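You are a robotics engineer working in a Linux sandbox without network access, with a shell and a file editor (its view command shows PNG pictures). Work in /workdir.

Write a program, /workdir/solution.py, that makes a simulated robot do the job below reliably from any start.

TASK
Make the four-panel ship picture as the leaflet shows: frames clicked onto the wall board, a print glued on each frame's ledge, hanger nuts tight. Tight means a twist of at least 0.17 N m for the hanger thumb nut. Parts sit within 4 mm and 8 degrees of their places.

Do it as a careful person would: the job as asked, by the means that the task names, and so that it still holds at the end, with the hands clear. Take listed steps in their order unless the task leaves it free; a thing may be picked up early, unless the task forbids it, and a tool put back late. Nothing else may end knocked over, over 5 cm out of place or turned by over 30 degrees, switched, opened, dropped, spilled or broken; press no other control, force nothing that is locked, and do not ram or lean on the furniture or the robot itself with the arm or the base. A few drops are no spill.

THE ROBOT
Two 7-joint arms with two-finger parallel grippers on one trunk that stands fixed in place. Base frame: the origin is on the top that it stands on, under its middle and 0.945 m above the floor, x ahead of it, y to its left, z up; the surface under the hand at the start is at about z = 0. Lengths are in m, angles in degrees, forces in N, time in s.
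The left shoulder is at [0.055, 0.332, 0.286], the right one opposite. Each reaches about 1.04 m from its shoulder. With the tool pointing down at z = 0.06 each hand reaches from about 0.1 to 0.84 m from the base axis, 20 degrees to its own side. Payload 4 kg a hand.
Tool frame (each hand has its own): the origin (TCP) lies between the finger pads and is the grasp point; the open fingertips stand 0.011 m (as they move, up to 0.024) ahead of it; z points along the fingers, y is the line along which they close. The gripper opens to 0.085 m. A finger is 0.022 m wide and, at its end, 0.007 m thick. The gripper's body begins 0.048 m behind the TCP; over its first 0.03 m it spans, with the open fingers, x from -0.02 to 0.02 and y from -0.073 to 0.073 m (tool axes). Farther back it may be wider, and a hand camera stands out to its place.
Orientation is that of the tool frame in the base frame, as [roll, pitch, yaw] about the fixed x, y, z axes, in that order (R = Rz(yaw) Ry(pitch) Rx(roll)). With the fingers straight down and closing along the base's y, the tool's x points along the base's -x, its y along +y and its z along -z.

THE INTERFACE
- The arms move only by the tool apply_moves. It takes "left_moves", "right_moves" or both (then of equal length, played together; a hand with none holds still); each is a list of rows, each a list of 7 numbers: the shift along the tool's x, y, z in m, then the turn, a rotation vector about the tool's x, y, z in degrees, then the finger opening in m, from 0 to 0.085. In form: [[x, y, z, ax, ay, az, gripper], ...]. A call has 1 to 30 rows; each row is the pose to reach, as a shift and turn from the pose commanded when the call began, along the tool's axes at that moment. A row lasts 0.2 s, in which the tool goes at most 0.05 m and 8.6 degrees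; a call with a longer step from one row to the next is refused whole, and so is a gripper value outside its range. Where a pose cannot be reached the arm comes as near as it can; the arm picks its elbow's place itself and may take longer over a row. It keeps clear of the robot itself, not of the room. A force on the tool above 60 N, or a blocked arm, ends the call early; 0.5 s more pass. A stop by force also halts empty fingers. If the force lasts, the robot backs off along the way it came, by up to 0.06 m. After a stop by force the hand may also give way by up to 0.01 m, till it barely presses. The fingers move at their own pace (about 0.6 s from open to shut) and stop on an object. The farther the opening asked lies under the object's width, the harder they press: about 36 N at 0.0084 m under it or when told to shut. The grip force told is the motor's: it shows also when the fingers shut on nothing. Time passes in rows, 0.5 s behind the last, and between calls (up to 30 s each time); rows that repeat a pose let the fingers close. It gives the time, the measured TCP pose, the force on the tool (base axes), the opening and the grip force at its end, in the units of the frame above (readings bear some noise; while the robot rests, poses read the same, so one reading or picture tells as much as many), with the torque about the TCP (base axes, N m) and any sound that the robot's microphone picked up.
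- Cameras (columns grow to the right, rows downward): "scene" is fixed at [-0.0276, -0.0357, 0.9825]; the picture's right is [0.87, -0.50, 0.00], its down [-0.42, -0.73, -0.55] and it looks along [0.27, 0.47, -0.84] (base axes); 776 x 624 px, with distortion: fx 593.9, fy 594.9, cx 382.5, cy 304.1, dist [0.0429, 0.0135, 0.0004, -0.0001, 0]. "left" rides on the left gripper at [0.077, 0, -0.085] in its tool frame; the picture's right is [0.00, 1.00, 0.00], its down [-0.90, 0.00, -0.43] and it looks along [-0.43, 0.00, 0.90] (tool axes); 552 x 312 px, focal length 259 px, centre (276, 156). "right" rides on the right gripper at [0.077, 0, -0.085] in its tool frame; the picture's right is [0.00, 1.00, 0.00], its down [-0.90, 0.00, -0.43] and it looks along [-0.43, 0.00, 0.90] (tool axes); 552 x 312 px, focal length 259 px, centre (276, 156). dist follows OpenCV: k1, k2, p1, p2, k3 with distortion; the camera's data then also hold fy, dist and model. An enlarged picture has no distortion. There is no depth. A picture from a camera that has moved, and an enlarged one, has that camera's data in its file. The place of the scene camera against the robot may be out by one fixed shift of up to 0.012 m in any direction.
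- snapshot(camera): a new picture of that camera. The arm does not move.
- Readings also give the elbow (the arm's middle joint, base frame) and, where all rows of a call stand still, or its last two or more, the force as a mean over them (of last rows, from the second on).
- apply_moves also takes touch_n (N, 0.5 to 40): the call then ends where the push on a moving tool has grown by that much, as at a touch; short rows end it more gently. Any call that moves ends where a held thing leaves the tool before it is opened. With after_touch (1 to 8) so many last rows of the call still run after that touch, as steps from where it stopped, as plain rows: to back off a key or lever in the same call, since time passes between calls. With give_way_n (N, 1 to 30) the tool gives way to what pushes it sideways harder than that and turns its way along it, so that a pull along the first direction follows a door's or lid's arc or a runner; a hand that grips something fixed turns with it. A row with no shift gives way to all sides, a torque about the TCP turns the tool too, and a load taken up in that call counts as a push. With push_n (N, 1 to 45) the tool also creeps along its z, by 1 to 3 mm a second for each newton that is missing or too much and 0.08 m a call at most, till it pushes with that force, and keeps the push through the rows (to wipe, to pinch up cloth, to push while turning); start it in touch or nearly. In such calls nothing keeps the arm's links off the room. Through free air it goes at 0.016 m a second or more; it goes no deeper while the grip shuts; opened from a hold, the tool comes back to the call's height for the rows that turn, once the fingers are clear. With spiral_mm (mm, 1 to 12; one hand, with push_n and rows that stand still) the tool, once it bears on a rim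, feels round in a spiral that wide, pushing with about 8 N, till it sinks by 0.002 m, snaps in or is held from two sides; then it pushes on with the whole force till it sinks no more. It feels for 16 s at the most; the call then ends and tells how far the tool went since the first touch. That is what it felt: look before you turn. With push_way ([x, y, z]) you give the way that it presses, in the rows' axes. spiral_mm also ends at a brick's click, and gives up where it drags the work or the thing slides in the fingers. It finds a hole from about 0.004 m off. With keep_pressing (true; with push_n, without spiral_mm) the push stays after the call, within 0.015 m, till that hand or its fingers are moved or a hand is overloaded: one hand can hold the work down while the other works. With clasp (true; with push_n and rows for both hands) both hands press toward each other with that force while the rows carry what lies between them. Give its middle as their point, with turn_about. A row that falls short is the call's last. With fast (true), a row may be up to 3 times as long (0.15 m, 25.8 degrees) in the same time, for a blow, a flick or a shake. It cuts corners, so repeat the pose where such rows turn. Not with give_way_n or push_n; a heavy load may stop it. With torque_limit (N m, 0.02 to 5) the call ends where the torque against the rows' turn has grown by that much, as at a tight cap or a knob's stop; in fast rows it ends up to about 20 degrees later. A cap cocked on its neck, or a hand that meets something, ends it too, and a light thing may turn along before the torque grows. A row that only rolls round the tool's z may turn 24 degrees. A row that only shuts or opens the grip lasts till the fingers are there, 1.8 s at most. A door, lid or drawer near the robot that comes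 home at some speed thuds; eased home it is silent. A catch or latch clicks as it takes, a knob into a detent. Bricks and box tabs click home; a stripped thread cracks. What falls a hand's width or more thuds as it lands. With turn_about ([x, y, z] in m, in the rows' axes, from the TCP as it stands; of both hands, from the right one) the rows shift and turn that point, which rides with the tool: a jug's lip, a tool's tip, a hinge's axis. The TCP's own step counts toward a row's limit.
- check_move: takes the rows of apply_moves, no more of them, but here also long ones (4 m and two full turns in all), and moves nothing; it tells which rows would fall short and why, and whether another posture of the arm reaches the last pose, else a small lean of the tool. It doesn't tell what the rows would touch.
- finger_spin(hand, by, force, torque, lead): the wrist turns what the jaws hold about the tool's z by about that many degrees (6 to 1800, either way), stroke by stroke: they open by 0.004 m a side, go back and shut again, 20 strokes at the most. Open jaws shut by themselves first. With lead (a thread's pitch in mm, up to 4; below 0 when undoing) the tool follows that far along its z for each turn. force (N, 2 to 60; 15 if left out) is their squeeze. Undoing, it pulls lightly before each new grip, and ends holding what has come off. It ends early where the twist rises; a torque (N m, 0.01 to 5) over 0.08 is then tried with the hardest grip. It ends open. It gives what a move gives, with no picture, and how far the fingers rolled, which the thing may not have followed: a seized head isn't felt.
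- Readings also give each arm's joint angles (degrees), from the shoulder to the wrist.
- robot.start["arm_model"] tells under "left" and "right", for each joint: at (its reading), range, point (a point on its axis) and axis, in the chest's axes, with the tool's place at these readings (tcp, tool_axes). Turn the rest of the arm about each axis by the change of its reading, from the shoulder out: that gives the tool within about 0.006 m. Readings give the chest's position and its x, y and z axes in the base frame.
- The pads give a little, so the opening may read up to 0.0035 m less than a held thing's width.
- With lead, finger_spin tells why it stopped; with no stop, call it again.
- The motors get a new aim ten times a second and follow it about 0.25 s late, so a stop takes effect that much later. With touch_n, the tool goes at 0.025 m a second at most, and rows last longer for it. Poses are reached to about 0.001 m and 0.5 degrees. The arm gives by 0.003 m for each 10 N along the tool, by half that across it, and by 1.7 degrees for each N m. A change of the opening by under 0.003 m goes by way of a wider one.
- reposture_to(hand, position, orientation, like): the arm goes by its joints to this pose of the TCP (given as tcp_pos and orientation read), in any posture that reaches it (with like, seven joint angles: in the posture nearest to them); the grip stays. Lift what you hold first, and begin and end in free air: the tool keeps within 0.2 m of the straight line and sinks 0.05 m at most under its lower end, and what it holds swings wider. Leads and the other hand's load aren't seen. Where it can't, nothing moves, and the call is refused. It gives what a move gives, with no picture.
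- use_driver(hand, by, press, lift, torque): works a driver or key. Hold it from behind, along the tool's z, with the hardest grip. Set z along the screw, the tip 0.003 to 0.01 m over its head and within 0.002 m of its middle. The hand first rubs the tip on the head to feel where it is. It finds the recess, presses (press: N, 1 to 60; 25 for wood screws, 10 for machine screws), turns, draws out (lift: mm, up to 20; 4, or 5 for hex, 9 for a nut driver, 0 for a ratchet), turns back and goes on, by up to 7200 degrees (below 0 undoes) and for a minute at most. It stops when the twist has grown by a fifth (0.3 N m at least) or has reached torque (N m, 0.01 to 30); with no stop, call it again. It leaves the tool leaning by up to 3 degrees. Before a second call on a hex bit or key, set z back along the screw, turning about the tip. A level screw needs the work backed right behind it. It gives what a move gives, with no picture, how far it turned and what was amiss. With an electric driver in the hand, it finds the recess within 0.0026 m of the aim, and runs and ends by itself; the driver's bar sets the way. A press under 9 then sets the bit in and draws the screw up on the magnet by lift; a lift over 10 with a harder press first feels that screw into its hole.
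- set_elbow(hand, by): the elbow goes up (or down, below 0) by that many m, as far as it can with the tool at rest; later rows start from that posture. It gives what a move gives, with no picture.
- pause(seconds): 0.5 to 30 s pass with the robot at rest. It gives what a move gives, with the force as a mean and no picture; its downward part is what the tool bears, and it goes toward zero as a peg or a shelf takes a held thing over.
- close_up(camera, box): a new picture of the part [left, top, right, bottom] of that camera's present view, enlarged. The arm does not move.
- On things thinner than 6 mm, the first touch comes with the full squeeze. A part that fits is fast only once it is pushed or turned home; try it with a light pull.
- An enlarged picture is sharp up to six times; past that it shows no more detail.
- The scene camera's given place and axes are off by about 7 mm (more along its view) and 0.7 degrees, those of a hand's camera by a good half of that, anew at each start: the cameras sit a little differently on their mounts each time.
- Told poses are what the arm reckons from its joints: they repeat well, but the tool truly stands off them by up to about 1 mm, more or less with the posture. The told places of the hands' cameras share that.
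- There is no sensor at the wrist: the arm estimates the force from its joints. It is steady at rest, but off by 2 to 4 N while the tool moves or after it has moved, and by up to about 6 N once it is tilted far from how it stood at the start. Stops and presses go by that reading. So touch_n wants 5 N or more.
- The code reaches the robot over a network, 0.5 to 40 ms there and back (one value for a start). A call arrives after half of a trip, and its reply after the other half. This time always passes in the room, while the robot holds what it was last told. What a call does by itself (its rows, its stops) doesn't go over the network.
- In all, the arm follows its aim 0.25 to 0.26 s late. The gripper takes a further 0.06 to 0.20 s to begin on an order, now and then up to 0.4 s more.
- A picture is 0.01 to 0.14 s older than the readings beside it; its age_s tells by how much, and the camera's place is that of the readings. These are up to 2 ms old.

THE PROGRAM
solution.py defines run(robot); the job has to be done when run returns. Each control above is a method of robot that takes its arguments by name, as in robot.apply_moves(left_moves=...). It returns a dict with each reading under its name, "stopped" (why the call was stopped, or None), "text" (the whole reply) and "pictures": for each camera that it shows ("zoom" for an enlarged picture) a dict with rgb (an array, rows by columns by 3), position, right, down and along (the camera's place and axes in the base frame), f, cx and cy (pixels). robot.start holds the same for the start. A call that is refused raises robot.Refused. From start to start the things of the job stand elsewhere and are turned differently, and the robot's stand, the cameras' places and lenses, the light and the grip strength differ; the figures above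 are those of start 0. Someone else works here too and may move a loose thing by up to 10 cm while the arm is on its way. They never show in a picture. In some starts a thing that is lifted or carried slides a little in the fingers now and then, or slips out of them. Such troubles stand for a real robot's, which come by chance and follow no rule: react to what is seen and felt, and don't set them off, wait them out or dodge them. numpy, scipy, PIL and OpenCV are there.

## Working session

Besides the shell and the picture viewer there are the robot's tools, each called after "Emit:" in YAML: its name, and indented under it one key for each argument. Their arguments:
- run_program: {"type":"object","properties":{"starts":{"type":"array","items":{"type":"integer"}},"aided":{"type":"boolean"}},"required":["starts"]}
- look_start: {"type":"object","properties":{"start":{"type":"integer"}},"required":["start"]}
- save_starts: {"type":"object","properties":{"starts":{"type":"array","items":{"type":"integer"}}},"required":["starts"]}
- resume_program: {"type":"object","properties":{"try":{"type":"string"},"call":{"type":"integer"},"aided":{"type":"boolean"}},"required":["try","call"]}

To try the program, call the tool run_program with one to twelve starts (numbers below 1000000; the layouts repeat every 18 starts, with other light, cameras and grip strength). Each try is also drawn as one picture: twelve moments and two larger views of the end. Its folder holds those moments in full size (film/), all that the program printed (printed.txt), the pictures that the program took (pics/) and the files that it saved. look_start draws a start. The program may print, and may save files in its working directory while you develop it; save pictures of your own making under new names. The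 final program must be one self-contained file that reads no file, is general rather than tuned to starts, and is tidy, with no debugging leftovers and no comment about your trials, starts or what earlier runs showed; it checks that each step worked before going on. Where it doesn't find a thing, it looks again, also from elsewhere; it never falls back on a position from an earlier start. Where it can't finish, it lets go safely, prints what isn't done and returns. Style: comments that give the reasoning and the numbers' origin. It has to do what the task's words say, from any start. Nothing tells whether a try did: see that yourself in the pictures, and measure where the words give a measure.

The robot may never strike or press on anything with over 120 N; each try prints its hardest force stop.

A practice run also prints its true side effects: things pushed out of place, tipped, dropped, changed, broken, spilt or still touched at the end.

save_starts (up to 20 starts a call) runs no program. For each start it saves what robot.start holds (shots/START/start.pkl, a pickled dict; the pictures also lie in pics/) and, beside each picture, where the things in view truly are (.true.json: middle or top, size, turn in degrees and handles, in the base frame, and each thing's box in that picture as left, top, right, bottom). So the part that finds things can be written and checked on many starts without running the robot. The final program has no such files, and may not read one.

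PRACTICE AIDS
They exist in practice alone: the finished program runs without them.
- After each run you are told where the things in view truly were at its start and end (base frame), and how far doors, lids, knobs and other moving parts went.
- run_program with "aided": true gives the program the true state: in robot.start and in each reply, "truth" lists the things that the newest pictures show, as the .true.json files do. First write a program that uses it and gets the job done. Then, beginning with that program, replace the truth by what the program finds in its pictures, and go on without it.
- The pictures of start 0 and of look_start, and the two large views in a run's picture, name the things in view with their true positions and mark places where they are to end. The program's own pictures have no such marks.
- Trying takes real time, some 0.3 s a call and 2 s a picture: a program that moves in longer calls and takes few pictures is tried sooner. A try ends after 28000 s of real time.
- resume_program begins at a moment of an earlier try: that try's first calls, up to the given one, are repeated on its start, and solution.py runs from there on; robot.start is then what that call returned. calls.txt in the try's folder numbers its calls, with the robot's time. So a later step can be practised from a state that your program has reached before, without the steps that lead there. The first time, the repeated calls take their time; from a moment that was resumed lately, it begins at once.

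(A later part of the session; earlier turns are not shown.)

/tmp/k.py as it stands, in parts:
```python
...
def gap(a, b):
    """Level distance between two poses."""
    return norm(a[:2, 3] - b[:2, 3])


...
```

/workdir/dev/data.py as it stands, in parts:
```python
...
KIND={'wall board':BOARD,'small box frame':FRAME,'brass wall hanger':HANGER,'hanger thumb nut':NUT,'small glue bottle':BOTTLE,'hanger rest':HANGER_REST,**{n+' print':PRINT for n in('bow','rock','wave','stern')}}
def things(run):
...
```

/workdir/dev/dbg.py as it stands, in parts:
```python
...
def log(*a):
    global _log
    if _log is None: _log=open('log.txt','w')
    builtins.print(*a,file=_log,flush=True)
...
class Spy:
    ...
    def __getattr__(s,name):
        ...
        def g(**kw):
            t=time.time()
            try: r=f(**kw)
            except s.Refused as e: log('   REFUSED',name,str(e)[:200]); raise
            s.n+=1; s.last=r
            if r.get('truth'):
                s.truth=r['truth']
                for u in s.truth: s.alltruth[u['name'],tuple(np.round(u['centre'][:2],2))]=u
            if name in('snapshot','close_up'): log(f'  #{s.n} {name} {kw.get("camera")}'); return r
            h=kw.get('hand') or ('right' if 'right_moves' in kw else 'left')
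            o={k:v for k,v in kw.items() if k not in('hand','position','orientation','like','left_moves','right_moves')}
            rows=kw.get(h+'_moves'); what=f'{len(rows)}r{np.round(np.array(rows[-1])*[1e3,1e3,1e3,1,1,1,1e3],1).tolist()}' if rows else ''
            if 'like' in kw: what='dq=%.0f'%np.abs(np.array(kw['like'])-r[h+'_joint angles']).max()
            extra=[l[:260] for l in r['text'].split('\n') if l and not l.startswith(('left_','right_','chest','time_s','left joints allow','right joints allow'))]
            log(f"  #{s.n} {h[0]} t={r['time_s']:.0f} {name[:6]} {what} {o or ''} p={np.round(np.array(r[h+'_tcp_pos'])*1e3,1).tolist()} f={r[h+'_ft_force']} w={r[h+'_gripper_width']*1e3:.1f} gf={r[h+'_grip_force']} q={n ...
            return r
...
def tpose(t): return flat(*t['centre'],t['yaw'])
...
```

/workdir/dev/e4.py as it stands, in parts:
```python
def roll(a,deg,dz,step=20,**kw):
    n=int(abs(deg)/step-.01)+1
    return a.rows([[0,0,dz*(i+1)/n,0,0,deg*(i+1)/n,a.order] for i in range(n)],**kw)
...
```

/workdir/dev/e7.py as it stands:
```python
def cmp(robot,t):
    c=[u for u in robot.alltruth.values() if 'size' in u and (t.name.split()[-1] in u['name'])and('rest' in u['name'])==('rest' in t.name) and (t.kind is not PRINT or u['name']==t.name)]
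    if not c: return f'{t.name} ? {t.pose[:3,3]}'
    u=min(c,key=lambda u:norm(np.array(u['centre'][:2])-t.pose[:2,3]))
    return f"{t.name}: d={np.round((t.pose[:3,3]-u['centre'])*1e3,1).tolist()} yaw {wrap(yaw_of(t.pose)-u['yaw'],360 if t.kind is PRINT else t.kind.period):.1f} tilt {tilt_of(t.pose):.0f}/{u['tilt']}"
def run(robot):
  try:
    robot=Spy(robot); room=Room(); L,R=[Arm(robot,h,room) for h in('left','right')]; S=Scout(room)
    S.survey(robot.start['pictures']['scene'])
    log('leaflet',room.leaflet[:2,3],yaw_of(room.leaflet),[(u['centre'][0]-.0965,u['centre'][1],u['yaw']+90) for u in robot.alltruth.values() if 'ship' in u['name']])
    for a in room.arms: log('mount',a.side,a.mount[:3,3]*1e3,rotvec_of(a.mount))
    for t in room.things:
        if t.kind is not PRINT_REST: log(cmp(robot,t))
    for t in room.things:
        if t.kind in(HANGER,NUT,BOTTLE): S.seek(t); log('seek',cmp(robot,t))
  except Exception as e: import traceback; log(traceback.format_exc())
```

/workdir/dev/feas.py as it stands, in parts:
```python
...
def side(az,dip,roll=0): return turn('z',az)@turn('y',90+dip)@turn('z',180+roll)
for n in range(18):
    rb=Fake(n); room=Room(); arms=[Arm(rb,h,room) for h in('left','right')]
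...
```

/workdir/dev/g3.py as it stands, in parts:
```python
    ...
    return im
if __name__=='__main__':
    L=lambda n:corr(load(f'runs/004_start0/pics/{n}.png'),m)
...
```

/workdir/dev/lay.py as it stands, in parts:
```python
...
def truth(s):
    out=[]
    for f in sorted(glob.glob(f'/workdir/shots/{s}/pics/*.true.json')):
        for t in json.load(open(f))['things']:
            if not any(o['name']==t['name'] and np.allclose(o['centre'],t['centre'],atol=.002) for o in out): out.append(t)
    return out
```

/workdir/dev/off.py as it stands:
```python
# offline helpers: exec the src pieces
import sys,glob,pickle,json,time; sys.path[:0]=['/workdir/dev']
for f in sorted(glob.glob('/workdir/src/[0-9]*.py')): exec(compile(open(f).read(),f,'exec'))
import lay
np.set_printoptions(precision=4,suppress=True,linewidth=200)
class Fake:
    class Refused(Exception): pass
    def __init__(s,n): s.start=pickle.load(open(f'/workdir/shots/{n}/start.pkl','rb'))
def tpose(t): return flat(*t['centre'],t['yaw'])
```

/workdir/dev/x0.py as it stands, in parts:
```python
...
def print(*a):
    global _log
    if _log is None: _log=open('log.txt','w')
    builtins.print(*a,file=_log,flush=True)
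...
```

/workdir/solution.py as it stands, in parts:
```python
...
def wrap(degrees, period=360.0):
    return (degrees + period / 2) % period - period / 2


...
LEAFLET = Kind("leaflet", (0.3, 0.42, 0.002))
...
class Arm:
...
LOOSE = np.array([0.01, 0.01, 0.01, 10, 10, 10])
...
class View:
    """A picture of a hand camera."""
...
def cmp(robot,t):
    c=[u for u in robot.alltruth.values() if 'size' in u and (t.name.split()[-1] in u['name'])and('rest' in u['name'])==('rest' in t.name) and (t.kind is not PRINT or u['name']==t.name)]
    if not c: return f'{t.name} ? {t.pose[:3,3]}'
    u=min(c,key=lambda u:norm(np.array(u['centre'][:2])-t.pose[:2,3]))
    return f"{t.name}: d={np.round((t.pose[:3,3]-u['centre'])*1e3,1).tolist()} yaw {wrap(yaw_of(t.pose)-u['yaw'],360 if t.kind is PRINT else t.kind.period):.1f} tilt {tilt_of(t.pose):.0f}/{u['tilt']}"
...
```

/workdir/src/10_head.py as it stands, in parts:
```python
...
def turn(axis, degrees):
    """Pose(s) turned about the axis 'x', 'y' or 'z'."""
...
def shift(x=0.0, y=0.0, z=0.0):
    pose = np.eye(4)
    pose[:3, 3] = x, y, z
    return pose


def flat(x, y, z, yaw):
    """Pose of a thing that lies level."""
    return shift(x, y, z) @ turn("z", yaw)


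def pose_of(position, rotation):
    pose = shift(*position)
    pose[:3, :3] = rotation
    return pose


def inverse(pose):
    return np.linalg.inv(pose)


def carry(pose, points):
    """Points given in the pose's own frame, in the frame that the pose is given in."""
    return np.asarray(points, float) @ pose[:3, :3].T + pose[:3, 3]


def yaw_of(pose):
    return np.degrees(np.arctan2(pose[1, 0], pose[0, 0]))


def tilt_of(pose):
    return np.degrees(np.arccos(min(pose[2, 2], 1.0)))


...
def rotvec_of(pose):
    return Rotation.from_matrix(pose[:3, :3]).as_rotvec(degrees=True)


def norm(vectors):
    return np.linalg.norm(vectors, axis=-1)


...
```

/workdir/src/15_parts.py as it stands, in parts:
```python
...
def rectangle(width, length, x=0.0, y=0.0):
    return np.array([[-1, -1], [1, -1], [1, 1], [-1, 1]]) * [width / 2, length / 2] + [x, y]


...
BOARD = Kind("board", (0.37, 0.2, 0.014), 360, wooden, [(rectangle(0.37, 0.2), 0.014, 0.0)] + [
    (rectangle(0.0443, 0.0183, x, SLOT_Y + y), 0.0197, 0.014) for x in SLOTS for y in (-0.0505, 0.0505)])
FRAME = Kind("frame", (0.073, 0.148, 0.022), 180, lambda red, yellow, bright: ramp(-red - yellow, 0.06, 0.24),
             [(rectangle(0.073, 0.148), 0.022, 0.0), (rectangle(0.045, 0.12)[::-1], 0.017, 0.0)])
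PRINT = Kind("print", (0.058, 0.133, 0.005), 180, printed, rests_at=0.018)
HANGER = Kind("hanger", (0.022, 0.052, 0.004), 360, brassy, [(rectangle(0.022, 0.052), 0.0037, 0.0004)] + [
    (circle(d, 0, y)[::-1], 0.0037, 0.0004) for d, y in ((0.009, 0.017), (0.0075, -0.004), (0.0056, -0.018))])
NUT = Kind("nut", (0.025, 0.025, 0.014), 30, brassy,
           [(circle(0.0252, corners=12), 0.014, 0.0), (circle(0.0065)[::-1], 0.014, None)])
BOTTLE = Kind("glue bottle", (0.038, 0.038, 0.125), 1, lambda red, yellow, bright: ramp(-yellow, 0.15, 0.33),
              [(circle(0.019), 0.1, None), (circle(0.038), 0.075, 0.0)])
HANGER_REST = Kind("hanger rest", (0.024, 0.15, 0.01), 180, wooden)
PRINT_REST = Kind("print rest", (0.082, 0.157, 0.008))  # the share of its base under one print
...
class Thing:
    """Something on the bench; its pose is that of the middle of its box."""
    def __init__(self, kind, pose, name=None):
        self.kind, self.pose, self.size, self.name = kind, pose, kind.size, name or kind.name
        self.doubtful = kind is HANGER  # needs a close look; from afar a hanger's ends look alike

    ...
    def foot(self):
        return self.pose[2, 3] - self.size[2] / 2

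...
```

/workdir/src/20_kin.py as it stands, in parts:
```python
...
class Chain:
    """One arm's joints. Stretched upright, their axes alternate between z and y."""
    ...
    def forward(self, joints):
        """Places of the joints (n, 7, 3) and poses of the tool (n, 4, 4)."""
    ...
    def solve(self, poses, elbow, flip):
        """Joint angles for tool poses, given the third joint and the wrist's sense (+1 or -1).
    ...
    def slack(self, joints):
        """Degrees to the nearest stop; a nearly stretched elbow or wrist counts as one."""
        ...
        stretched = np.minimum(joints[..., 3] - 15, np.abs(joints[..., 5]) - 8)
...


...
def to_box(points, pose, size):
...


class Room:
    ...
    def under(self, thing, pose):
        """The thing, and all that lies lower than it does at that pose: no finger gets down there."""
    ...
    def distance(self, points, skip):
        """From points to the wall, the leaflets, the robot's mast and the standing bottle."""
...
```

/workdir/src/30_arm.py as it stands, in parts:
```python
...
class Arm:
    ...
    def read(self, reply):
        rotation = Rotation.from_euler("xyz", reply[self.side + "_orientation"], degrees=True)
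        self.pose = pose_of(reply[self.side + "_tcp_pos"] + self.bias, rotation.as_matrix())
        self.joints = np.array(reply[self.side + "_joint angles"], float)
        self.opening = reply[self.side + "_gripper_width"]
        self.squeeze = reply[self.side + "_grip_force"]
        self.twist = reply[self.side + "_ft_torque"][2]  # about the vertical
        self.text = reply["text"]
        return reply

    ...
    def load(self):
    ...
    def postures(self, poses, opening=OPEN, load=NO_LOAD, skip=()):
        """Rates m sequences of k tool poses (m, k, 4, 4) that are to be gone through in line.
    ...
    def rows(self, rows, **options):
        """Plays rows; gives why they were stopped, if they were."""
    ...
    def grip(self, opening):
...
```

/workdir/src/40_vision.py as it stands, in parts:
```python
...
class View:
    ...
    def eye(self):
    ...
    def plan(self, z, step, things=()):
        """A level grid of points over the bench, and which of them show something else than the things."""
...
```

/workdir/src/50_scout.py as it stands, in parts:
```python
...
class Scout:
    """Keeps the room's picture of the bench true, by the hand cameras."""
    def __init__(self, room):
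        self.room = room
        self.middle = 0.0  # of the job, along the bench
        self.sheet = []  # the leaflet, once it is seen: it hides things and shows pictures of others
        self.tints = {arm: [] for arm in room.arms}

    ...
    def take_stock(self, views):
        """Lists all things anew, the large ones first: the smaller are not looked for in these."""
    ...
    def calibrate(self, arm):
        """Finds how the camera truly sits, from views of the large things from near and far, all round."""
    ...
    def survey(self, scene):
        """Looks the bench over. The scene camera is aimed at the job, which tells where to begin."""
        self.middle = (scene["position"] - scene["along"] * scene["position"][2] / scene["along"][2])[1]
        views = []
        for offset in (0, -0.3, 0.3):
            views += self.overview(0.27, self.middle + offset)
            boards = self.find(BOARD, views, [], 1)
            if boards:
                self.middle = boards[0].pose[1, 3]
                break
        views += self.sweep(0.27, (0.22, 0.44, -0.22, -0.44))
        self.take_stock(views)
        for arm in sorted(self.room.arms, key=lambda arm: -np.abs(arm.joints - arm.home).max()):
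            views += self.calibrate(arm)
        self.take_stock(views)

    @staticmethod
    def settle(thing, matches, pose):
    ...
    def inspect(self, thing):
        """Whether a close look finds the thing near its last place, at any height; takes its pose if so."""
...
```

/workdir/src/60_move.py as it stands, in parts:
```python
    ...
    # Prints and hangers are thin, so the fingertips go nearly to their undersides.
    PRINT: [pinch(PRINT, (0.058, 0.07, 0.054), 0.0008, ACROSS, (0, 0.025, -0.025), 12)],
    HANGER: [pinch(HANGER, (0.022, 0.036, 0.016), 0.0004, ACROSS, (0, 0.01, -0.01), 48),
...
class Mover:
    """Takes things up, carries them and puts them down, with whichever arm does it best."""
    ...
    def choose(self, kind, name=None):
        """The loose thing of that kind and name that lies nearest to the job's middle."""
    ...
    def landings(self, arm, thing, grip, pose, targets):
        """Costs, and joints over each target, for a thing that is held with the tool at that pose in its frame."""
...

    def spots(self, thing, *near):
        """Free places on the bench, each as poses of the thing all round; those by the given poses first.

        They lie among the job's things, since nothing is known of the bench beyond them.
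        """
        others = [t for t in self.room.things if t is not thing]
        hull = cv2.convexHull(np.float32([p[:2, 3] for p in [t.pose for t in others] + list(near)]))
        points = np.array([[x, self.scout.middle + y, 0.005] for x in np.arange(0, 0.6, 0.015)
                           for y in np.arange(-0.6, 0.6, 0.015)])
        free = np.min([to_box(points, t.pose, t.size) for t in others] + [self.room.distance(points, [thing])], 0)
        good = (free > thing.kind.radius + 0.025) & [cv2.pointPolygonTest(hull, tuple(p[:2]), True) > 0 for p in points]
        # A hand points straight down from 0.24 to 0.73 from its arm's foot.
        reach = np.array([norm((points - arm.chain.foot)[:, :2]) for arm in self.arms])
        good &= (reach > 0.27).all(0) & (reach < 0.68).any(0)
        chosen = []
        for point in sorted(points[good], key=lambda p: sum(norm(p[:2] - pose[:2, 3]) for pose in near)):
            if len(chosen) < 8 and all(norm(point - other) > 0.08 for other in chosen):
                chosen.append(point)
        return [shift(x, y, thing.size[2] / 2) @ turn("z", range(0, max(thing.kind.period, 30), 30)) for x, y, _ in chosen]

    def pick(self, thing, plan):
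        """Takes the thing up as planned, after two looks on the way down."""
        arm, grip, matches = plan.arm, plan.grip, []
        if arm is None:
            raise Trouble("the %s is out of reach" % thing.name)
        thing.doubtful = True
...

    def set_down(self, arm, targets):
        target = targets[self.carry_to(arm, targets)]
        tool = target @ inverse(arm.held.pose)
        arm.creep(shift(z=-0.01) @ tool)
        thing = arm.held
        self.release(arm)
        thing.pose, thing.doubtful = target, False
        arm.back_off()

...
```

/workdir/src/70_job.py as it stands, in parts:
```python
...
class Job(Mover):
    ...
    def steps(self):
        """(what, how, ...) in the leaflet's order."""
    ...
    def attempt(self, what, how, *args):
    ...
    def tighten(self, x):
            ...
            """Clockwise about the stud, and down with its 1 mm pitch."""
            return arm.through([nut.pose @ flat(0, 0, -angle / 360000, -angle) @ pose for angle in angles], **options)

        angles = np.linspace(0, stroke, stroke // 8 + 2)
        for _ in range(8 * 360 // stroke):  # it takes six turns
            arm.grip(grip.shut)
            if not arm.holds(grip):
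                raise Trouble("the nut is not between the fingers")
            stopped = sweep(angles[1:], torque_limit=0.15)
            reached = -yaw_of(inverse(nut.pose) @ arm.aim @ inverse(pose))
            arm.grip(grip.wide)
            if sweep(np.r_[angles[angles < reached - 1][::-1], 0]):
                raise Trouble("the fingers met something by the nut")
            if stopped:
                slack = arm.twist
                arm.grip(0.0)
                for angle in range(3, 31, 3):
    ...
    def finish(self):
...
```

```bash
cd /workdir; cat > dev/dry.py <<'E'
# kinematic dry run of the job, no vision:  dry.py layouts [seed]
exec(open('/workdir/dev/data.py').read())
import inspect,traceback,multiprocessing as mp
class Rob:
    class Refused(Exception): pass
    def __init__(s,n):
        s.start=Fake(n).start; s.ch={h:Chain(s.start,h) for h in('left','right')}
        s.q={h:np.array(s.start[h+'_joint angles'],float) for h in s.ch}; s.w={h:.085 for h in s.ch}; s.t=0; s.turned=0; s.tw=0; s.out=[]
    def pose(s,h): return s.ch[h].forward(s.q[h])[1][0]
    def reply(s,stopped=None):
        r=dict(text='heard: snap',stopped=stopped)
        for h in s.ch:
            p=s.pose(h); r.update({h+'_tcp_pos':p[:3,3],h+'_orientation':Rotation.from_matrix(p[:3,:3]).as_euler('xyz',degrees=True),h+'_joint angles':s.q[h],h+'_gripper_width':s.w[h],h+'_grip_force':0,h+'_ft_torque':[0,0,s.tw]})
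        return r
    def reposture_to(s,hand,position,orientation,like): s.t+=1.5+np.abs(s.q[hand]-like).max()/25; s.q[hand]=np.array(like); return s.reply()
    def apply_moves(s,**k):
        h='left' if 'left_moves' in k else 'right'; rows=k[h+'_moves']; p0=s.pose(h); assert len(rows)<=30; prev=np.eye(4)
        for r in rows:
            m=pose_of(r[:3],Rotation.from_rotvec(r[3:6],degrees=True).as_matrix()); d=inverse(prev)@m; prev=m
            assert norm(d[:3,3])<.05 and norm(rotvec_of(d))<8.6,('long row',d)
            q=s.ch[h].solve(p0@m,s.q[h][2],np.sign(s.q[h][5]))
            if not s.ch[h].slack(q)>-.5: s.out.append('  UNREACH %s %s %s'%(h,np.round(q),[f.function for f in inspect.stack()[2:6]]))
            if np.isfinite(q).all(): s.q[h]=q
        s.w[h]=rows[-1][6]; s.t+=.5+.2*len(rows); s.tw=s.tw+.1 if s.w[h]==0 else 0
        if 'torque_limit' in k:
            s.turned+=norm(rows[-1][3:6])
            if s.turned>2160: s.turned=0; return s.reply('torque')
        return s.reply()
class V:
    def __init__(s,arm): s.tool=arm.pose
    def match(s,kind,pose,*a): return None,pose,1
    def motif(s,pose): return V.name,pose
Arm.picture=lambda s,*a: V(s)
Arm.holds=lambda s,g: True
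adjust=lambda m,p,f: p
Scout.seek=lambda s,t: setattr(t,'doubtful',False)
_creep=Arm.creep
def creep(s,pose,force=None):
    f=inspect.stack()[1].function
    if f in('offer','feel','dab') and force: pose=shift(z=.006)@pose
    if f=='set_down': pose=shift(z=.01)@pose
    return _creep(s,pose,6)
Arm.creep=creep
EXTRA=json.load(open('/workdir/dev/extra.json'))
def layout(n):
    T=lay.truth(n)
    for u in EXTRA.get(str(n),[]):
        if not any(u['name']==t['name'] and norm(np.subtract(u['centre'],t['centre']))<.02 for t in T): T.append(u)
    return T
def one(a):
    n,seed=a; rob=Rob(n); rob.start={**rob.start,**rob.reply()}; job=Job(rob); out=rob.out; rng=np.random.default_rng(seed*100+n)
    def survey(s):
        for t in layout(n):
            if t['name'] in KIND:
                k=KIND[t['name']]; p=tpose(t)
                if k is BOARD: p[2,3]=.007
                if k is HANGER_REST: p=p@turn('z',90)
                s.room.things.append(Thing(k,p,t['name'] if k is PRINT else None))
                if k is PRINT: s.room.things.append(Thing(PRINT_REST,p@shift(z=-.0165)))
            if 'ship' in t['name']: s.room.leaflet=flat(t['centre'][0]-.0965,t['centre'][1],0,t['yaw']+90)
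        s.board=s.choose(BOARD); b=s.board.pose; s.scout.middle=b[1,3]
        if s.room.leaflet is None: s.room.leaflet=flat(max(carry(b,np.c_[rectangle(.37,.2),np.zeros(4)])[:,0])+.02,b[1,3],0,0)
        for k,c in((BOTTLE,1),(NUT,2),(HANGER,2),(FRAME,4)):
            while sum(t.kind is k for t in s.room.things)<c:
                t=Thing(k,None); sp=s.spots(t,shift(.3,b[1,3]+(.3 if k in(FRAME,HANGER) else -.3)))[0]; t.pose=sp[0]; s.room.things.append(t); out.append('  (made up %s at %s)'%(k.name,t.pose[:2,3]))
        if seed:
            for t in s.room.things:
                if t.kind in(BOTTLE,NUT,HANGER,FRAME) and rng.random()<.5:
                    for _ in range(30):
                        d=rng.uniform(-.1,.1,2); p=shift(*d)@t.pose@turn('z',rng.uniform(-30,30)); p[2,3]=t.size[2]/2; pts=carry(p,t.kind.points); pts[:,2]=.005
                        if norm(d)<.1 and all(to_box(pts,o.pose,o.size).min()>.012 for o in s.room.things if o is not t) and s.room.distance(pts,[t]).min()>.02 and min(norm((pts-a.chain.foot)[:,:2]).min() for a in s.arms)>.06: t.pose=p; break
    job.survey=lambda: survey(job)
    _pick=job.pick
    def pick(t,plan):
        V.name=t.name
        if plan.arm and (plan.cost>25 or not plan.grip.final): out.append('  pick %s at %s by %s cost %.0f tilt %.0f %s'%(t.name,np.round(t.pose[:2,3],2),plan.arm.side,plan.cost,180-tilt_of(plan.pose),'' if plan.grip.final else 'nonfinal'))
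        return _pick(t,plan)
    job.pick=pick; _sd=job.set_down
    def sd(a,T):
        if a.held.kind is not BOTTLE: out.append('  set down %s %s'%(a.held.name,T[0][:2,3]))
        _sd(a,T)
    job.set_down=sd
    global print; print=lambda *a: out.append('  '+' '.join(map(str,a))); t0=time.process_time(); times=[]
    try:
        for st in job.steps():
            t=rob.t
            if not job.attempt(*st): out.append('  FAILED '+st[0]); break
            if 'tighten' in st[0] or 'glue' in st[0]: times.append(round(rob.t-t))
        job.finish()
    except Exception: out.append(traceback.format_exc())
    return '%d/%d: sim %.0f cpu %.0f %s gluer %s\n'%(n,seed,rob.t,time.process_time()-t0,times,job.gluer and job.gluer.side)+''.join(o+'\n' for o in dict.fromkeys(out))
if __name__=='__main__':
    cv2.setNumThreads(1)
    with mp.Pool(8) as P:
        for r in P.imap(one,[(n,s) for n in eval(sys.argv[1]) for s in eval(sys.argv[2] if len(sys.argv)>2 else '[0]')]): sys.stdout.write(r)
E
python3 - <<'E'
import glob,pickle,json,re
ex={}
for f in glob.glob('/workdir/runs/02[345]*/truth.pkl'):
    n=int(re.search(r'start(\d+)',f).group(1))%18; ex[n]=[{k:t[k] for k in('name','centre','yaw')} for t in pickle.load(open(f,'rb')) if 'yaw' in t]
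json.dump(ex,open('/workdir/dev/extra.json','w')); print({k:len(v) for k,v in ex.items()})
E
nproc; export OMP_NUM_THREADS=1 OPENBLAS_NUM_THREADS=1; time python3 dev/dry.py [0]
```

```text
{11: 18, 14: 18, 8: 19, 12: 18, 1: 19, 6: 17}
2
0/0: sim 919 cpu 7 [132, 40, 171, 181] gluer left
  pick nut at [0.19 0.3 ] by left cost 36 tilt 24 
  pick nut at [0.13 0.24] by right cost 38 tilt 24 
real	0m7.011s
user	0m6.498s
sys	0m0.433s
```

```bash
cd /workdir; sed -i 's/mp.Pool(8)/mp.Pool(2)/' dev/dry.py; export OMP_NUM_THREADS=1 OPENBLAS_NUM_THREADS=1; time python3 dev/dry.py "range(1,18)" | cut -c1-220
```

```text
1/0: sim 948 cpu 7 [136, 39, 181, 204] gluer left
  pick glue bottle at [0.38 0.22] by right cost 27 tilt 60 
  pick rock print at [0.4  0.12] by left cost 28 tilt 12 
  pick nut at [0.14 0.24] by right cost 32 tilt 12 
2/0: sim 135 cpu 3 [] gluer None
  (made up glue bottle at [0.165 0.594])
  glue the ledges: the glue cannot be brought to the frames
  FAILED glue the ledges
3/0: sim 133 cpu 3 [] gluer None
  (made up glue bottle at [0.165 0.65 ])
  pick frame at [0.49 1.01] by left cost 26 tilt 24 
  glue the ledges: the glue cannot be brought to the frames
  FAILED glue the ledges
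4/0: sim 908 cpu 6 [137, 40, 171, 192] gluer left
  pick nut at [0.05 0.48] by left cost 28 tilt 24 
  pick nut at [0.23 0.25] by left cost 25 tilt 12 
5/0: sim 134 cpu 3 [] gluer None
  (made up glue bottle at [0.165 0.59 ])
  glue the ledges: the glue cannot be brought to the frames
  FAILED glue the ledges
6/0: sim 362 cpu 3 [149, 40] gluer left
  pick glue bottle at [0.34 0.29] by right cost 27 tilt 60 
  lay the bow print: the bow print is out of reach
  FAILED lay the bow print
7/0: sim 964 cpu 9 [135, 40, 177, 171] gluer left
  (made up nut at [0.3   0.726])
  pick frame at [0.28 0.82] by left cost 29 tilt 12 
  pick frame at [0.44 1.01] by left cost 15 tilt 12 nonfinal
  set down frame [0.39  0.846]
  pick rock print at [0.48 0.17] by left cost 27 tilt 0 
  set down hanger [0.135 0.621]
  pick hanger at [0.14 0.62] by left cost 27 tilt 24 
  pick nut at [0.28 0.25] by right cost 30 tilt 12 
8/0: sim 900 cpu 7 [135, 40, 181, 177] gluer left
  pick nut at [0.11 0.43] by left cost 42 tilt 36 
9/0: sim 917 cpu 7 [142, 40, 179, 187] gluer left
  (made up glue bottle at [0.33  0.242])
  pick nut at [0.19 0.36] by left cost 29 tilt 24 
  pick nut at [0.24 0.26] by left cost 39 tilt 24 
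10/0: sim 905 cpu 7 [133, 40, 181, 186] gluer left
  pick nut at [0.14 0.41] by left cost 43 tilt 36 
11/0: sim 891 cpu 8 [138, 40, 169, 168] gluer left
  pick frame at [0.24 0.81] by left cost 29 tilt 24 
  pick frame at [0.49 0.98] by left cost 12 tilt 12 nonfinal
  set down frame [0.45  0.845]
  pick rock print at [0.43 0.16] by left cost 33 tilt 12 
12/0: sim 963 cpu 9 [138, 46, 170] gluer left
  pick frame at [0.21 0.36] by right cost 31 tilt 0 
  pick nut at [ 0.05 -0.25] by left cost 28 tilt 24 
  pick nut at [ 0.47 -0.6 ] by right cost 33 tilt 12 
Traceback (most recent call last):
  File "/workdir/dev/dry.py", line 87, in one
    if not job.attempt(*st): out.append('  FAILED '+st[0]); break
           ~~~~~~~~~~~^^^^^
  File "/workdir/src/70_job.py", line 46, in attempt
    how(*args)
    ~~~^^^^^^^
  File "/workdir/src/70_job.py", line 218, in tighten
    if sweep(np.r_[angles[angles < reached - 1][::-1], 0]):
       ~~~~~^^^^^^^^^^^^^^^^^^^^^^^^^^^^^^^^^^^^^^^^^^^^^^
  File "/workdir/src/70_job.py", line 208, in sweep
    return arm.through([nut.pose @ flat(0, 0, -angle / 360000, -angle) @ pose for angle in angles], **options)
           ~~~~~~~~~~~^^^^^^^^^^^^^^^^^^^^^^^^^^^^^^^^^^^^^^^^^^^^^^^^^^^^^^^^^^^^^^^^^^^^^^^^^^^^^^^^^^^^^^^^
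  File "/workdir/src/30_arm.py", line 178, in through
    return self.rows([[*move[:3, 3].tolist(), *rotvec_of(move).tolist(), self.order] for move in moves], **options)
           ~~~~~~~~~^^^^^^^^^^^^^^^^^^^^^^^^^^^^^^^^^^^^^^^^^^^^^^^^^^^^^^^^^^^^^^^^^^^^^^^^^^^^^^^^^^^^^^^^^^^^^^^
  File "/workdir/src/30_arm.py", line 150, in rows
    reply = self.read(self.robot.apply_moves(**{self.side + "_moves": rows}, **options))
                      ~~~~~~~~~~~~~~~~~~~~~~^^^^^^^^^^^^^^^^^^^^^^^^^^^^^^^^^^^^^^^^^^^
  File "/workdir/dev/dry.py", line 20, in apply_moves
    assert norm(d[:3,3])<.05 and norm(rotvec_of(d))<8.6,('long row',d)
           ^^^^^^^^^^^^^^^^^^^^^^^^^^^^^^^^^^^^^^^^^^^^
AssertionError: ('long row', array([[ 0.9918,  0.1277,  0.0017, -0.0273],
       [-0.1277,  0.9914,  0.0271,  0.0442],
       [ 0.0017, -0.0271,  0.9996, -0.0014],
       [ 0.    ,  0.    ,  0.    ,  1.    ]]))

13/0: sim 888 cpu 7 [132, 40, 171, 186] gluer left
  (made up glue bottle at [0.33  0.241])
  pick frame at [0.42 1.  ] by left cost 48 tilt 36 
  pick hanger at [0.14 0.52] by left cost 27 tilt 24 
  pick nut at [0.14 0.46] by left cost 26 tilt 24 
14/0: sim 933 cpu 10 [137, 41, 203, 170] gluer left
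  pick hanger at [0.15 0.41] by left cost 52 tilt 36 
  set down hanger [0.165 0.078]
  pick nut at [0.09 0.1 ] by right cost 26 tilt 12 
15/0: sim 890 cpu 7 [137, 40, 171, 187] gluer left
  pick frame at [0.47 0.99] by left cost 34 tilt 24 
  pick nut at [0.16 0.36] by left cost 45 tilt 36 
16/0: sim 958 cpu 9 [133, 40, 168, 208] gluer left
  pick frame at [0.5  0.77] by left cost 8 tilt 0 nonfinal
  set down frame [0.315 0.8  ]
  pick hanger at [0.08 0.53] by left cost 17 tilt 24 nonfinal
  set down hanger [0.15 0.59]
  pick nut at [0.16 0.27] by right cost 41 tilt 24 
17/0: sim 872 cpu 7 [133, 40, 168, 181] gluer left
  (made up glue bottle at [0.33 0.26])
  pick frame at [0.5 1. ] by left cost 26 tilt 24 
real	0m57.015s
user	1m49.708s
sys	0m2.967s
```

```bash
cd /workdir; export OMP_NUM_THREADS=1 OPENBLAS_NUM_THREADS=1; cat > /tmp/d1.py <<'E'
src=open('/workdir/dev/dry.py').read().split("if __name__")[0]; exec(src)
import builtins
P=builtins.print
_f=Job.fetch
def f(s,thing,targets):
    if 'bow' in thing.name:
        P(thing.pose[:3,3],yaw_of(thing.pose),targets[0][:3,3],yaw_of(targets[0]),[(t.name,np.round(t.pose[:2,3],2)) for t in s.room.things])
        g=GRIPS[PRINT][0]
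        for arm in s.arms:
            tools=thing.pose@g.poses
            P(arm.side,np.round(arm.postures(np.stack([tools@BACK,tools,LIFT@tools],1),g.wide,skip=s.room.under(thing,thing.pose)+[arm.other])[0]))
            P(np.round([s.landings(arm,thing,g,p,targets)[0][0] for p in g.poses]))
        P([x[0][:2,3] for x in s.spots(thing,thing.pose,targets[0])]); raise SystemExit
    return _f(s,thing,targets)
Job.fetch=f
try: one((6,0))
except SystemExit: pass
Job.fetch=_f
_a=Rob.apply_moves
def a(s,**k):
    h='left' if 'left_moves' in k else 'right'; p0=s.pose(h); q0=s.q[h]; r=k[h+'_moves'][-1]; out=_a(s,**k)
    e=inverse(p0@pose_of(r[:3],Rotation.from_rotvec(r[3:6],degrees=True).as_matrix()))@s.pose(h)
    if norm(e[:3,3])>.001: P('mismatch',e[:3,3],q0,s.q[h],p0[:3,3])
    return out
Rob.apply_moves=a
P(one((12,0))[:300])
E
python3 /tmp/d1.py | cut -c1-900
```

```text
[0.176 0.176 0.021] -95.0 [0.2245 0.563  0.0377] -180.0 [('board', array([0.18, 0.55])), ('print rest', array([0.34, 0.16])), ('bow print', array([0.18, 0.18])), ('print rest', array([0.18, 0.18])), ('stern print', array([0.33, 0.07])), ('print rest', array([0.33, 0.07])), ('wave print', array([0.17, 0.09])), ('print rest', array([0.17, 0.09])), ('hanger', array([0.18, 0.69])), ('hanger', array([0.24, 0.79])), ('nut', array([0.21, 0.38])), ('nut', array([0.26, 0.3 ])), ('hanger rest', array([0.24, 0.71])), ('frame', array([0.31, 0.56])), ('frame', array([0.22, 0.56])), ('frame', array([0.14, 0.56])), ('frame', array([0.05, 0.56])), ('glue bottle', array([0.34, 0.29])), ('rock print', array([0.31, 0.56]))]
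left [inf inf inf inf inf 10. inf inf inf inf inf inf 11. inf inf inf inf inf]
[ 3.  6. inf  3.  8. inf  3.  4. 13. inf  4.  1. inf  7.  1. 11.  2.  2.]
right [11.  7.  7.  7.  7.  7. 15.  7.  7.  9.  9. 13.  8.  9.  9.  9.  9. 17.]
[inf inf inf inf inf inf inf inf inf inf inf inf inf inf inf inf inf inf]
[]
12/0: sim 963 cpu 9 [138, 46, 170] gluer left
  pick frame at [0.21 0.36] by right cost 31 tilt 0 
  pick nut at [ 0.05 -0.25] by left cost 28 tilt 24 
  pick nut at [ 0.47 -0.6 ] by right cost 33 tilt 12 
Traceback (most recent call last):
  File "<string>", line 87, in one
  File "/workdir/src/70_
```

```bash
cd /workdir; export OMP_NUM_THREADS=1 OPENBLAS_NUM_THREADS=1; cat > dev/ed.py <<'E'
def sub(f,a,b,n=1):
    import glob
    f=glob.glob('/workdir/src/%s*.py'%f)[0] if f.isdigit() else f
    s=open(f).read(); assert a in s,(f,a); open(f,'w').write(s.replace(a,b,n))
def cut(f,a,z,b):
    "replace from a up to (not including) z"
    import glob
    f=glob.glob('/workdir/src/%s*.py'%f)[0] if f.isdigit() else f
    s=open(f).read(); i=s.index(a); j=s.index(z,i+len(a)) if z else len(s); open(f,'w').write(s[:i]+b+s[j:])
E
python3 - <<'E'
exec(open('dev/ed.py').read())
sub('dev/dry.py',"def pose(s,h): return s.ch[h].forward(s.q[h])[1][0]","def pose(s,h): return s.p.get(h,s.ch[h].forward(s.q[h])[1][0])")
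sub('dev/dry.py',"s.t=0;","s.t=0; s.p={};")
sub('dev/dry.py',"s.q[hand]=np.array(like);","s.q[hand]=np.array(like); s.p.pop(hand,0);")
sub('dev/dry.py',"        s.w[h]=rows[-1][6];","        s.p[h]=p0@m; s.w[h]=rows[-1][6];")
sub('dev/dry.py',"        for k,c in((BOTTLE,1)","        s.scout.extent=[t.pose for t in s.room.things]\n        for k,c in((BOTTLE,1)")
sub('dev/dry.py',"sp=s.spots(t,shift(.3,b[1,3]+(.3 if k in(FRAME,HANGER) else -.3)))[0]","sp=s.spots(t,shift(.4,b[1,3]+(.3 if k in(FRAME,HANGER) else -.5)))[0]")
sub('60',"(0, 0.025, -0.025), 12)]","(0, 0.025, -0.025), 24)]")
cut('60',"    def spots(","    def pick(",'''    def spots(self, thing, *near):
        """Free places on the bench, each with the poses that the thing can have there; nearest first.

        They lie among the job's things, since nothing is known of the bench beyond them.
        """
        others = [t for t in self.room.things if t is not thing]
        hull = cv2.convexHull(np.float32([pose[:2, 3] for pose in self.scout.extent]))
        corners = np.c_[thing.kind.loops[0][0], np.zeros(len(thing.kind.loops[0][0]))]
        outline = np.vstack([corners + part * (np.roll(corners, 1, 0) - corners) for part in np.arange(0, 1, 0.2)])
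        turns = turn("z", range(0, max(thing.kind.period, 30), 30))
        places = [shift(x, self.scout.middle + y, thing.size[2] / 2)
                  for x in np.arange(0, 0.6, 0.02) for y in np.arange(-0.6, 0.6, 0.02)]
        spots = []
        for place in sorted(places, key=lambda place: sum(gap(place, pose) for pose in near)):
            # A hand points straight down from 0.24 to 0.73 from its arm's foot.
            reach = min(gap(place, shift(*arm.chain.foot)) for arm in self.arms)
            if (0.26 < reach < 0.68 and cv2.pointPolygonTest(hull, tuple(place[:2, 3]), False) > 0
                    and all(gap(place, spot[0]) > 0.08 for spot in spots) and len(spots) < 10):
                points = np.array([carry(place @ each, np.vstack([outline, outline / 2])) for each in turns])
                free = np.min([to_box(points, t.pose, t.size) for t in others] + [self.room.distance(points, [thing])], (0, 2))
                if free.max() > 0.025:
                    spots.append(place @ turns[free > 0.02])
        return spots

''')
sub('50',"""        self.tints = {arm""","""        self.extent = []  # where the job's things were first seen
        self.tints = {arm""")
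sub('50',"""            views += self.calibrate(arm)
        self.take_stock(views)
""","""            views += self.calibrate(arm)
        self.take_stock(views)
        self.extent = [thing.pose for thing in self.room.things]
""")
E
time python3 dev/dry.py "[2,3,5,6,7,11,12,14,16]" | cut -c1-220
```

```text
2/0: sim 914 cpu 7 [138, 40, 181, 189] gluer left
  (made up glue bottle at [0.34  0.084])
  pick hanger at [0.15 0.48] by left cost 32 tilt 24 
  pick hanger at [0.1  0.55] by left cost 29 tilt 12 
  pick nut at [0.15 0.4 ] by left cost 39 tilt 36 
3/0: sim 941 cpu 8 [143, 36, 169, 196] gluer left
  (made up glue bottle at [0.38 0.02])
  pick frame at [0.49 1.01] by left cost 31 tilt 24 
  pick glue bottle at [0.38 0.02] by right cost 26 tilt 60 
  pick hanger at [0.16 0.42] by left cost 27 tilt 24 nonfinal
  set down hanger [0.18 0.58]
5/0: sim 730 cpu 36 [140, 37, 181] gluer left
  (made up glue bottle at [0.42 0.02])
  pick glue bottle at [0.42 0.02] by right cost 26 tilt 60 
  pick stern print at [0.41 0.1 ] by left cost 29 tilt 12 
  set down stern print [0.34 0.74]
  pick nut at [0.17 0.34] by left cost 37 tilt 36 
  put on nut 2: the nut is out of reach
  FAILED put on nut 2
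6/0: sim 956 cpu 11 [149, 40, 169, 210] gluer left
  pick glue bottle at [0.34 0.29] by right cost 27 tilt 60 
  set down bow print [0.12  0.745]
  pick wave print at [0.17 0.09] by left cost 32 tilt 0 
  pick hanger at [0.24 0.79] by left cost 29 tilt 24 
  pick nut at [0.26 0.3 ] by left cost 69 tilt 48 
7/0: sim 964 cpu 10 [135, 42, 177, 170] gluer left
  (made up nut at [0.38  0.726])
  pick frame at [0.28 0.82] by left cost 29 tilt 12 
  pick frame at [0.44 1.01] by left cost 17 tilt 12 nonfinal
  set down frame [0.38  0.806]
  pick rock print at [0.48 0.17] by left cost 28 tilt 0 
  set down hanger [0.14  0.606]
  pick hanger at [0.14 0.61] by left cost 28 tilt 24 
  pick nut at [0.28 0.25] by right cost 30 tilt 12 
11/0: sim 889 cpu 8 [138, 40, 169, 168] gluer left
  pick frame at [0.24 0.81] by left cost 29 tilt 24 
  pick frame at [0.49 0.98] by left cost 18 tilt 12 nonfinal
  set down frame [0.44  0.815]
  pick rock print at [0.43 0.16] by left cost 33 tilt 12 
12/0: sim 987 cpu 11 [138, 46, 170, 247] gluer left
  pick frame at [0.21 0.36] by right cost 31 tilt 0 
  pick nut at [ 0.05 -0.25] by left cost 28 tilt 24 
  pick nut at [ 0.47 -0.6 ] by right cost 33 tilt 12 
14/0: sim 936 cpu 11 [137, 41, 203, 170] gluer left
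  pick hanger at [0.15 0.41] by left cost 50 tilt 36 
  set down hanger [0.4   0.438]
  pick nut at [0.09 0.1 ] by right cost 26 tilt 12 
16/0: sim 970 cpu 8 [133, 40, 168, 208] gluer left
  pick frame at [0.5  0.77] by left cost 13 tilt 0 nonfinal
  set down frame [0.42 0.78]
  pick hanger at [0.08 0.53] by left cost 17 tilt 24 nonfinal
  set down hanger [0.18 0.58]
  pick nut at [0.16 0.27] by right cost 41 tilt 24 
real	0m56.441s
user	1m45.649s
sys	0m4.263s
```

```bash
cd /workdir; cat > dev/dbg2.py <<'E'

# ---- job debugging: logs, state for resuming
import traceback
RESUME=None
print=lambda *a: log('PRINT',*a)
KINDS=dict(BOARD=BOARD,FRAME=FRAME,PRINT=PRINT,HANGER=HANGER,NUT=NUT,BOTTLE=BOTTLE,HANGER_REST=HANGER_REST,PRINT_REST=PRINT_REST,LEAFLET=LEAFLET)
class Pk(pickle.Pickler):
    def persistent_id(s,o):
        if isinstance(o,Kind): return next(k for k,v in KINDS.items() if v is o)
        if isinstance(o,Spy): return 'robot'
        if isinstance(o,type) and o.__name__ in('Job','Arm','Room','Scout','Thing','Chain','Grip') and o is globals()[o.__name__]: return o.__name__
class Un(pickle.Unpickler):
    def persistent_load(s,k): return s.robot if k=='robot' else KINDS.get(k) or globals()[k]
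import sys,types
def _reg():
    m=sys.modules.setdefault(Job.__module__,types.ModuleType(Job.__module__))
    for k in('Job','Arm','Room','Scout','Thing','Chain','Grip'): setattr(m,k,globals()[k])
def nearest(robot,name,p):
    c=[u for u in robot.truth or [] if 'size' in u and name.split()[-1] in u['name'] and ('rest' in u['name'])==('rest' in name) and ('print' not in name or u['name']==name)]
    return min(c,key=lambda u:norm(np.array(u['centre'])-p[:3,3]),default=None)
_match=View.match
def _m(self,kind,pose,reach,freedom=LOOSE,things=()):
    r=_match(self,kind,pose,reach,freedom,things); f=sys._getframe(1).f_code.co_name
    if f not in('find','calibrate','<listcomp>','find_leaflet') or f=='<listcomp>' and sys._getframe(2).f_code.co_name!='calibrate':
        d=inverse(pose)@r[1]; s=f'    ~{f} {kind.name} n={len(r[0].points)} share={r[2]:.2f} d={np.round(d[:3,3]*1e3,1).tolist()} r={np.round(rotvec_of(d),1).tolist()}'
        u=nearest(self.arm.robot,kind.name if kind is not PRINT else ' print',r[1]) if kind is not PRINT else min([u for u in self.arm.robot.truth or [] if u['name'].endswith(' print')],key=lambda u:norm(np.array(u['centre'])-r[1][:3,3]),default=None)
        if u: s+=f" | vs truth {np.round((r[1][:3,3]-u['centre'])*1e3,1).tolist()} yaw {wrap(yaw_of(r[1])-u['yaw'],kind.period):.1f} tilt {tilt_of(r[1]):.0f}/{u['tilt']}"
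        log(s)
    return r
View.match=_m
_tu=Arm.true_up
def _t(self,pose):
    e=lambda: (np.round((self.pose-pose)[:3,3]*1e3,1).tolist(),np.round(rotvec_of(inverse(pose)@self.pose),1).tolist())
    a=e(); _tu(self,pose); log('    ~true_up',a,'->',e())
Arm.true_up=_t
_pick=Mover.pick
def _p(self,thing,plan):
    if plan.arm: log(f'    ~pick {thing.name} at {np.round(thing.pose[:3,3],3).tolist()} {plan.arm.side} cost {plan.cost:.0f} tilt {180-tilt_of(plan.pose):.0f} final {plan.grip.final}')
    return _pick(self,thing,plan)
Mover.pick=_p
_feel=Job.feel
def _f(self,*a):
    r=_feel(self,*a); log('    ~feel high %.1f'%(r[1]*1e3)); return r
Job.feel=_f
def report(job):
    robot=job.arms[0].robot; robot.snapshot(camera='scene'); b=[u for u in robot.truth or [] if u['name']=='wall board']
    if not b: return
    B=inverse(flat(*b[0]['centre'][:2],0,b[0]['yaw']))
    log('    ~on board:',[(u['name'].split()[-2][:5],*np.round(carry(B,u['centre'])*1e3).astype(int).tolist(),round(wrap(u['yaw']-b[0]['yaw'])),u['tilt']) for u in robot.truth if 'tilt' in u and u is not b[0] and (np.abs(carry(B,u['centre'])[:2])<[.185,.11]).all()])
def run(robot):
  try:
    _reg(); spy=Spy(robot)
    if RESUME:
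        u=Un(open(RESUME,'rb')); u.robot=spy; job,i,spy.n,start=u.load(); spy.start=start
    else: job,i=Job(spy),0
    steps=job.steps()
    while i<len(steps):
        Pk(open('state%02d_call%d.pkl'%(i,spy.n),'wb')).dump((job,i,spy.n,spy.start))
        log('STEP',i,steps[i][0],'call',spy.n,'t',round(spy.last.get('time_s',0)))
        if 'HOOK' in globals() and HOOK(job,i): return
        if not job.attempt(*steps[i]): log('FAILED'); break
        if i==0:
            for t in job.room.things:
                if t.kind is not PRINT_REST and spy.alltruth: log('    ~'+cmp(spy,t))
            json.dump([u for u in spy.alltruth.values() if 'yaw' in u],open('truth.json','w'))
        i+=1
    job.finish(); report(job); log('END',i,len(steps))
  except Exception: log(traceback.format_exc())
E
cat > dev/mk.sh <<'E'
#!/bin/bash
# mk.sh [experiment.py] : program + debugging + experiment -> solution.py
cd /workdir; cat src/[0-9]*.py dev/dbg.py dev/dbg2.py "$@" > solution.py; python3 -c "import ast;ast.parse(open('solution.py').read())"
E
cat > dev/s.sh <<'E'
#!/bin/bash
# s.sh run-prefix : short summary of each start
for d in /workdir/runs/$1*; do echo "== $(basename $d) $(grep '^STEP' $d/log.txt | tail -1) | $(tail -1 $d/log.txt | cut -c1-100)"; grep -a "^PRINT\|^FAILED\|Error\|REFUSED\|on board\|thud\|crack" $d/log.txt | cut -c1-${2:-420}; done
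E
chmod +x dev/*.sh; dev/mk.sh
```

```text
(no output)
```

Emit:
run_program:
  starts: [36]
  aided: true

```text
start 36: the program ran to its end; ended at 114 s after 40 calls; force stops 0; side effects: none; picture: runs/028_start36/film.png
truly, at the start (base frame, m): wall board middle [0.318, 0.5, 0.015], turned -90.0 degrees; rock print middle [0.482, 0.13, 0.021], turned -92.0 degrees; bow print middle [0.318, 0.135, 0.021], turned -92.0 degrees; stern print middle [0.479, 0.04, 0.021], turned -92.0 degrees; wave print middle [0.315, 0.045, 0.021], turned -92.0 degrees; brass wall hanger middle [0.133, 0.565, 0.002], turned 54.0 degrees; brass wall hanger middle [0.171, 0.74, 0.002], turned -70.0 degrees; small box frame middle [0.228, 0.851, 0.011], turned -123.0 degrees; small box frame middle [0.379, 0.996, 0.011], turned -2.0 degrees; small box frame middle [0.495, 0.797, 0.011], turned -86.0 degrees; small box frame middle [0.505, 0.951, 0.011], turned 4.0 degrees; hanger thumb nut middle [0.134, 0.235, 0.007], turned -34.0 degrees; hanger thumb nut middle [0.186, 0.298, 0.007], turned 174.0 degrees; ship picture leaflet middle [0.533, 0.455, 0.133], turned -90.0 degrees; print rest middle [0.398, 0.087, 0.009], turned -92.0 degrees; small glue bottle middle [0.381, 0.228, 0.063], turned -95.0 degrees
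truly, at the end (base frame, m): wall board middle [0.318, 0.5, 0.015], turned -90.0 degrees; rock print middle [0.482, 0.13, 0.021], turned -92.0 degrees; bow print middle [0.318, 0.135, 0.021], turned -92.0 degrees; stern print middle [0.479, 0.04, 0.021], turned -92.0 degrees; wave print middle [0.315, 0.045, 0.021], turned -92.0 degrees; brass wall hanger middle [0.133, 0.565, 0.002], turned 54.0 degrees; brass wall hanger middle [0.171, 0.74, 0.002], turned -70.0 degrees; small box frame middle [0.228, 0.851, 0.011], turned -123.0 degrees; small box frame middle [0.379, 0.996, 0.011], turned -2.0 degrees; small box frame middle [0.495, 0.797, 0.011], turned -86.0 degrees; small box frame middle [0.505, 0.951, 0.011], turned 4.0 degrees; hanger thumb nut middle [0.134, 0.235, 0.007], turned -34.0 degrees; hanger thumb nut middle [0.186, 0.298, 0.007], turned 174.0 degrees; print rest middle [0.398, 0.087, 0.009], turned -92.0 degrees; small glue bottle middle [0.381, 0.228, 0.063], turned -95.0 degrees; long walnut moulding middle [0.365, -0.139, 0.011], turned 0.0 degrees
truly, parts that move: second turn button turns from 0 (shut) to 110 (open) degrees: 0 at the start, 0 to 0 on the way, 0 at the end; first turn button turns from 0 (shut) to 110 (open) degrees: 0 at the start, 0 to 0 on the way, 0 at the end; fourth turn button turns from 0 (shut) to 110 (open) degrees: 0 at the start, 0 to 0 on the way, 0 at the end; sixth turn button turns from 0 (shut) to 110 (open) degrees: 0 at the start, 0 to 0 on the way, 0 at the end; third turn button turns from 0 (shut) to 110 (open) degrees: 0 at the start, 0 to 0 on the way, 0 at the end; fifth turn button turns from 0 (shut) to 110 (open) degrees: 0 at the start, 0 to 0 on the way, 0 at the end
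```

```bash
cd /workdir; tail -12 runs/028*/log.txt | cut -c1-250
```

```text
  #35 snapshot right
  #36 r t=104 repost dq=0  p=[287.2, 43.7, 118.9] f=[-0.3, -0.9, 0.4] w=85.2 gf=0.1 q=[61, 37, -2, 92, 7, 62, -5] 
  #37 r t=111 repost dq=2  p=[239.5, 94.6, 159.2] f=[0.3, -2.7, -0.4] w=85.2 gf=0.1 q=[86, 38, 2, 90, 29, 68, -129] 
  #38 snapshot right
  #39 r t=114 repost dq=2  p=[318.6, 74.4, 128.2] f=[-1.4, -0.5, -0.8] w=85.2 gf=0.1 q=[58, 34, 2, 95, -1, 52, -146] 
  #40 snapshot right
Traceback (most recent call last):
  File "solution.py", line 1629, in run
    if t.kind is not PRINT_REST and spy.alltruth: log('    ~'+cmp(spy,t))
                                                              ^^^
NameError: name 'cmp' is not defined
```

```bash
cd /workdir; sed -n '1,5p' dev/e7.py >> dev/dbg2.py; tail -6 dev/dbg2.py | cut -c1-100; dev/mk.sh
```

```text
  except Exception: log(traceback.format_exc())
def cmp(robot,t):
    c=[u for u in robot.alltruth.values() if 'size' in u and (t.name.split()[-1] in u['name'])and('r
    if not c: return f'{t.name} ? {t.pose[:3,3]}'
    u=min(c,key=lambda u:norm(np.array(u['centre'][:2])-t.pose[:2,3]))
    return f"{t.name}: d={np.round((t.pose[:3,3]-u['centre'])*1e3,1).tolist()} yaw {wrap(yaw_of(t.po
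```

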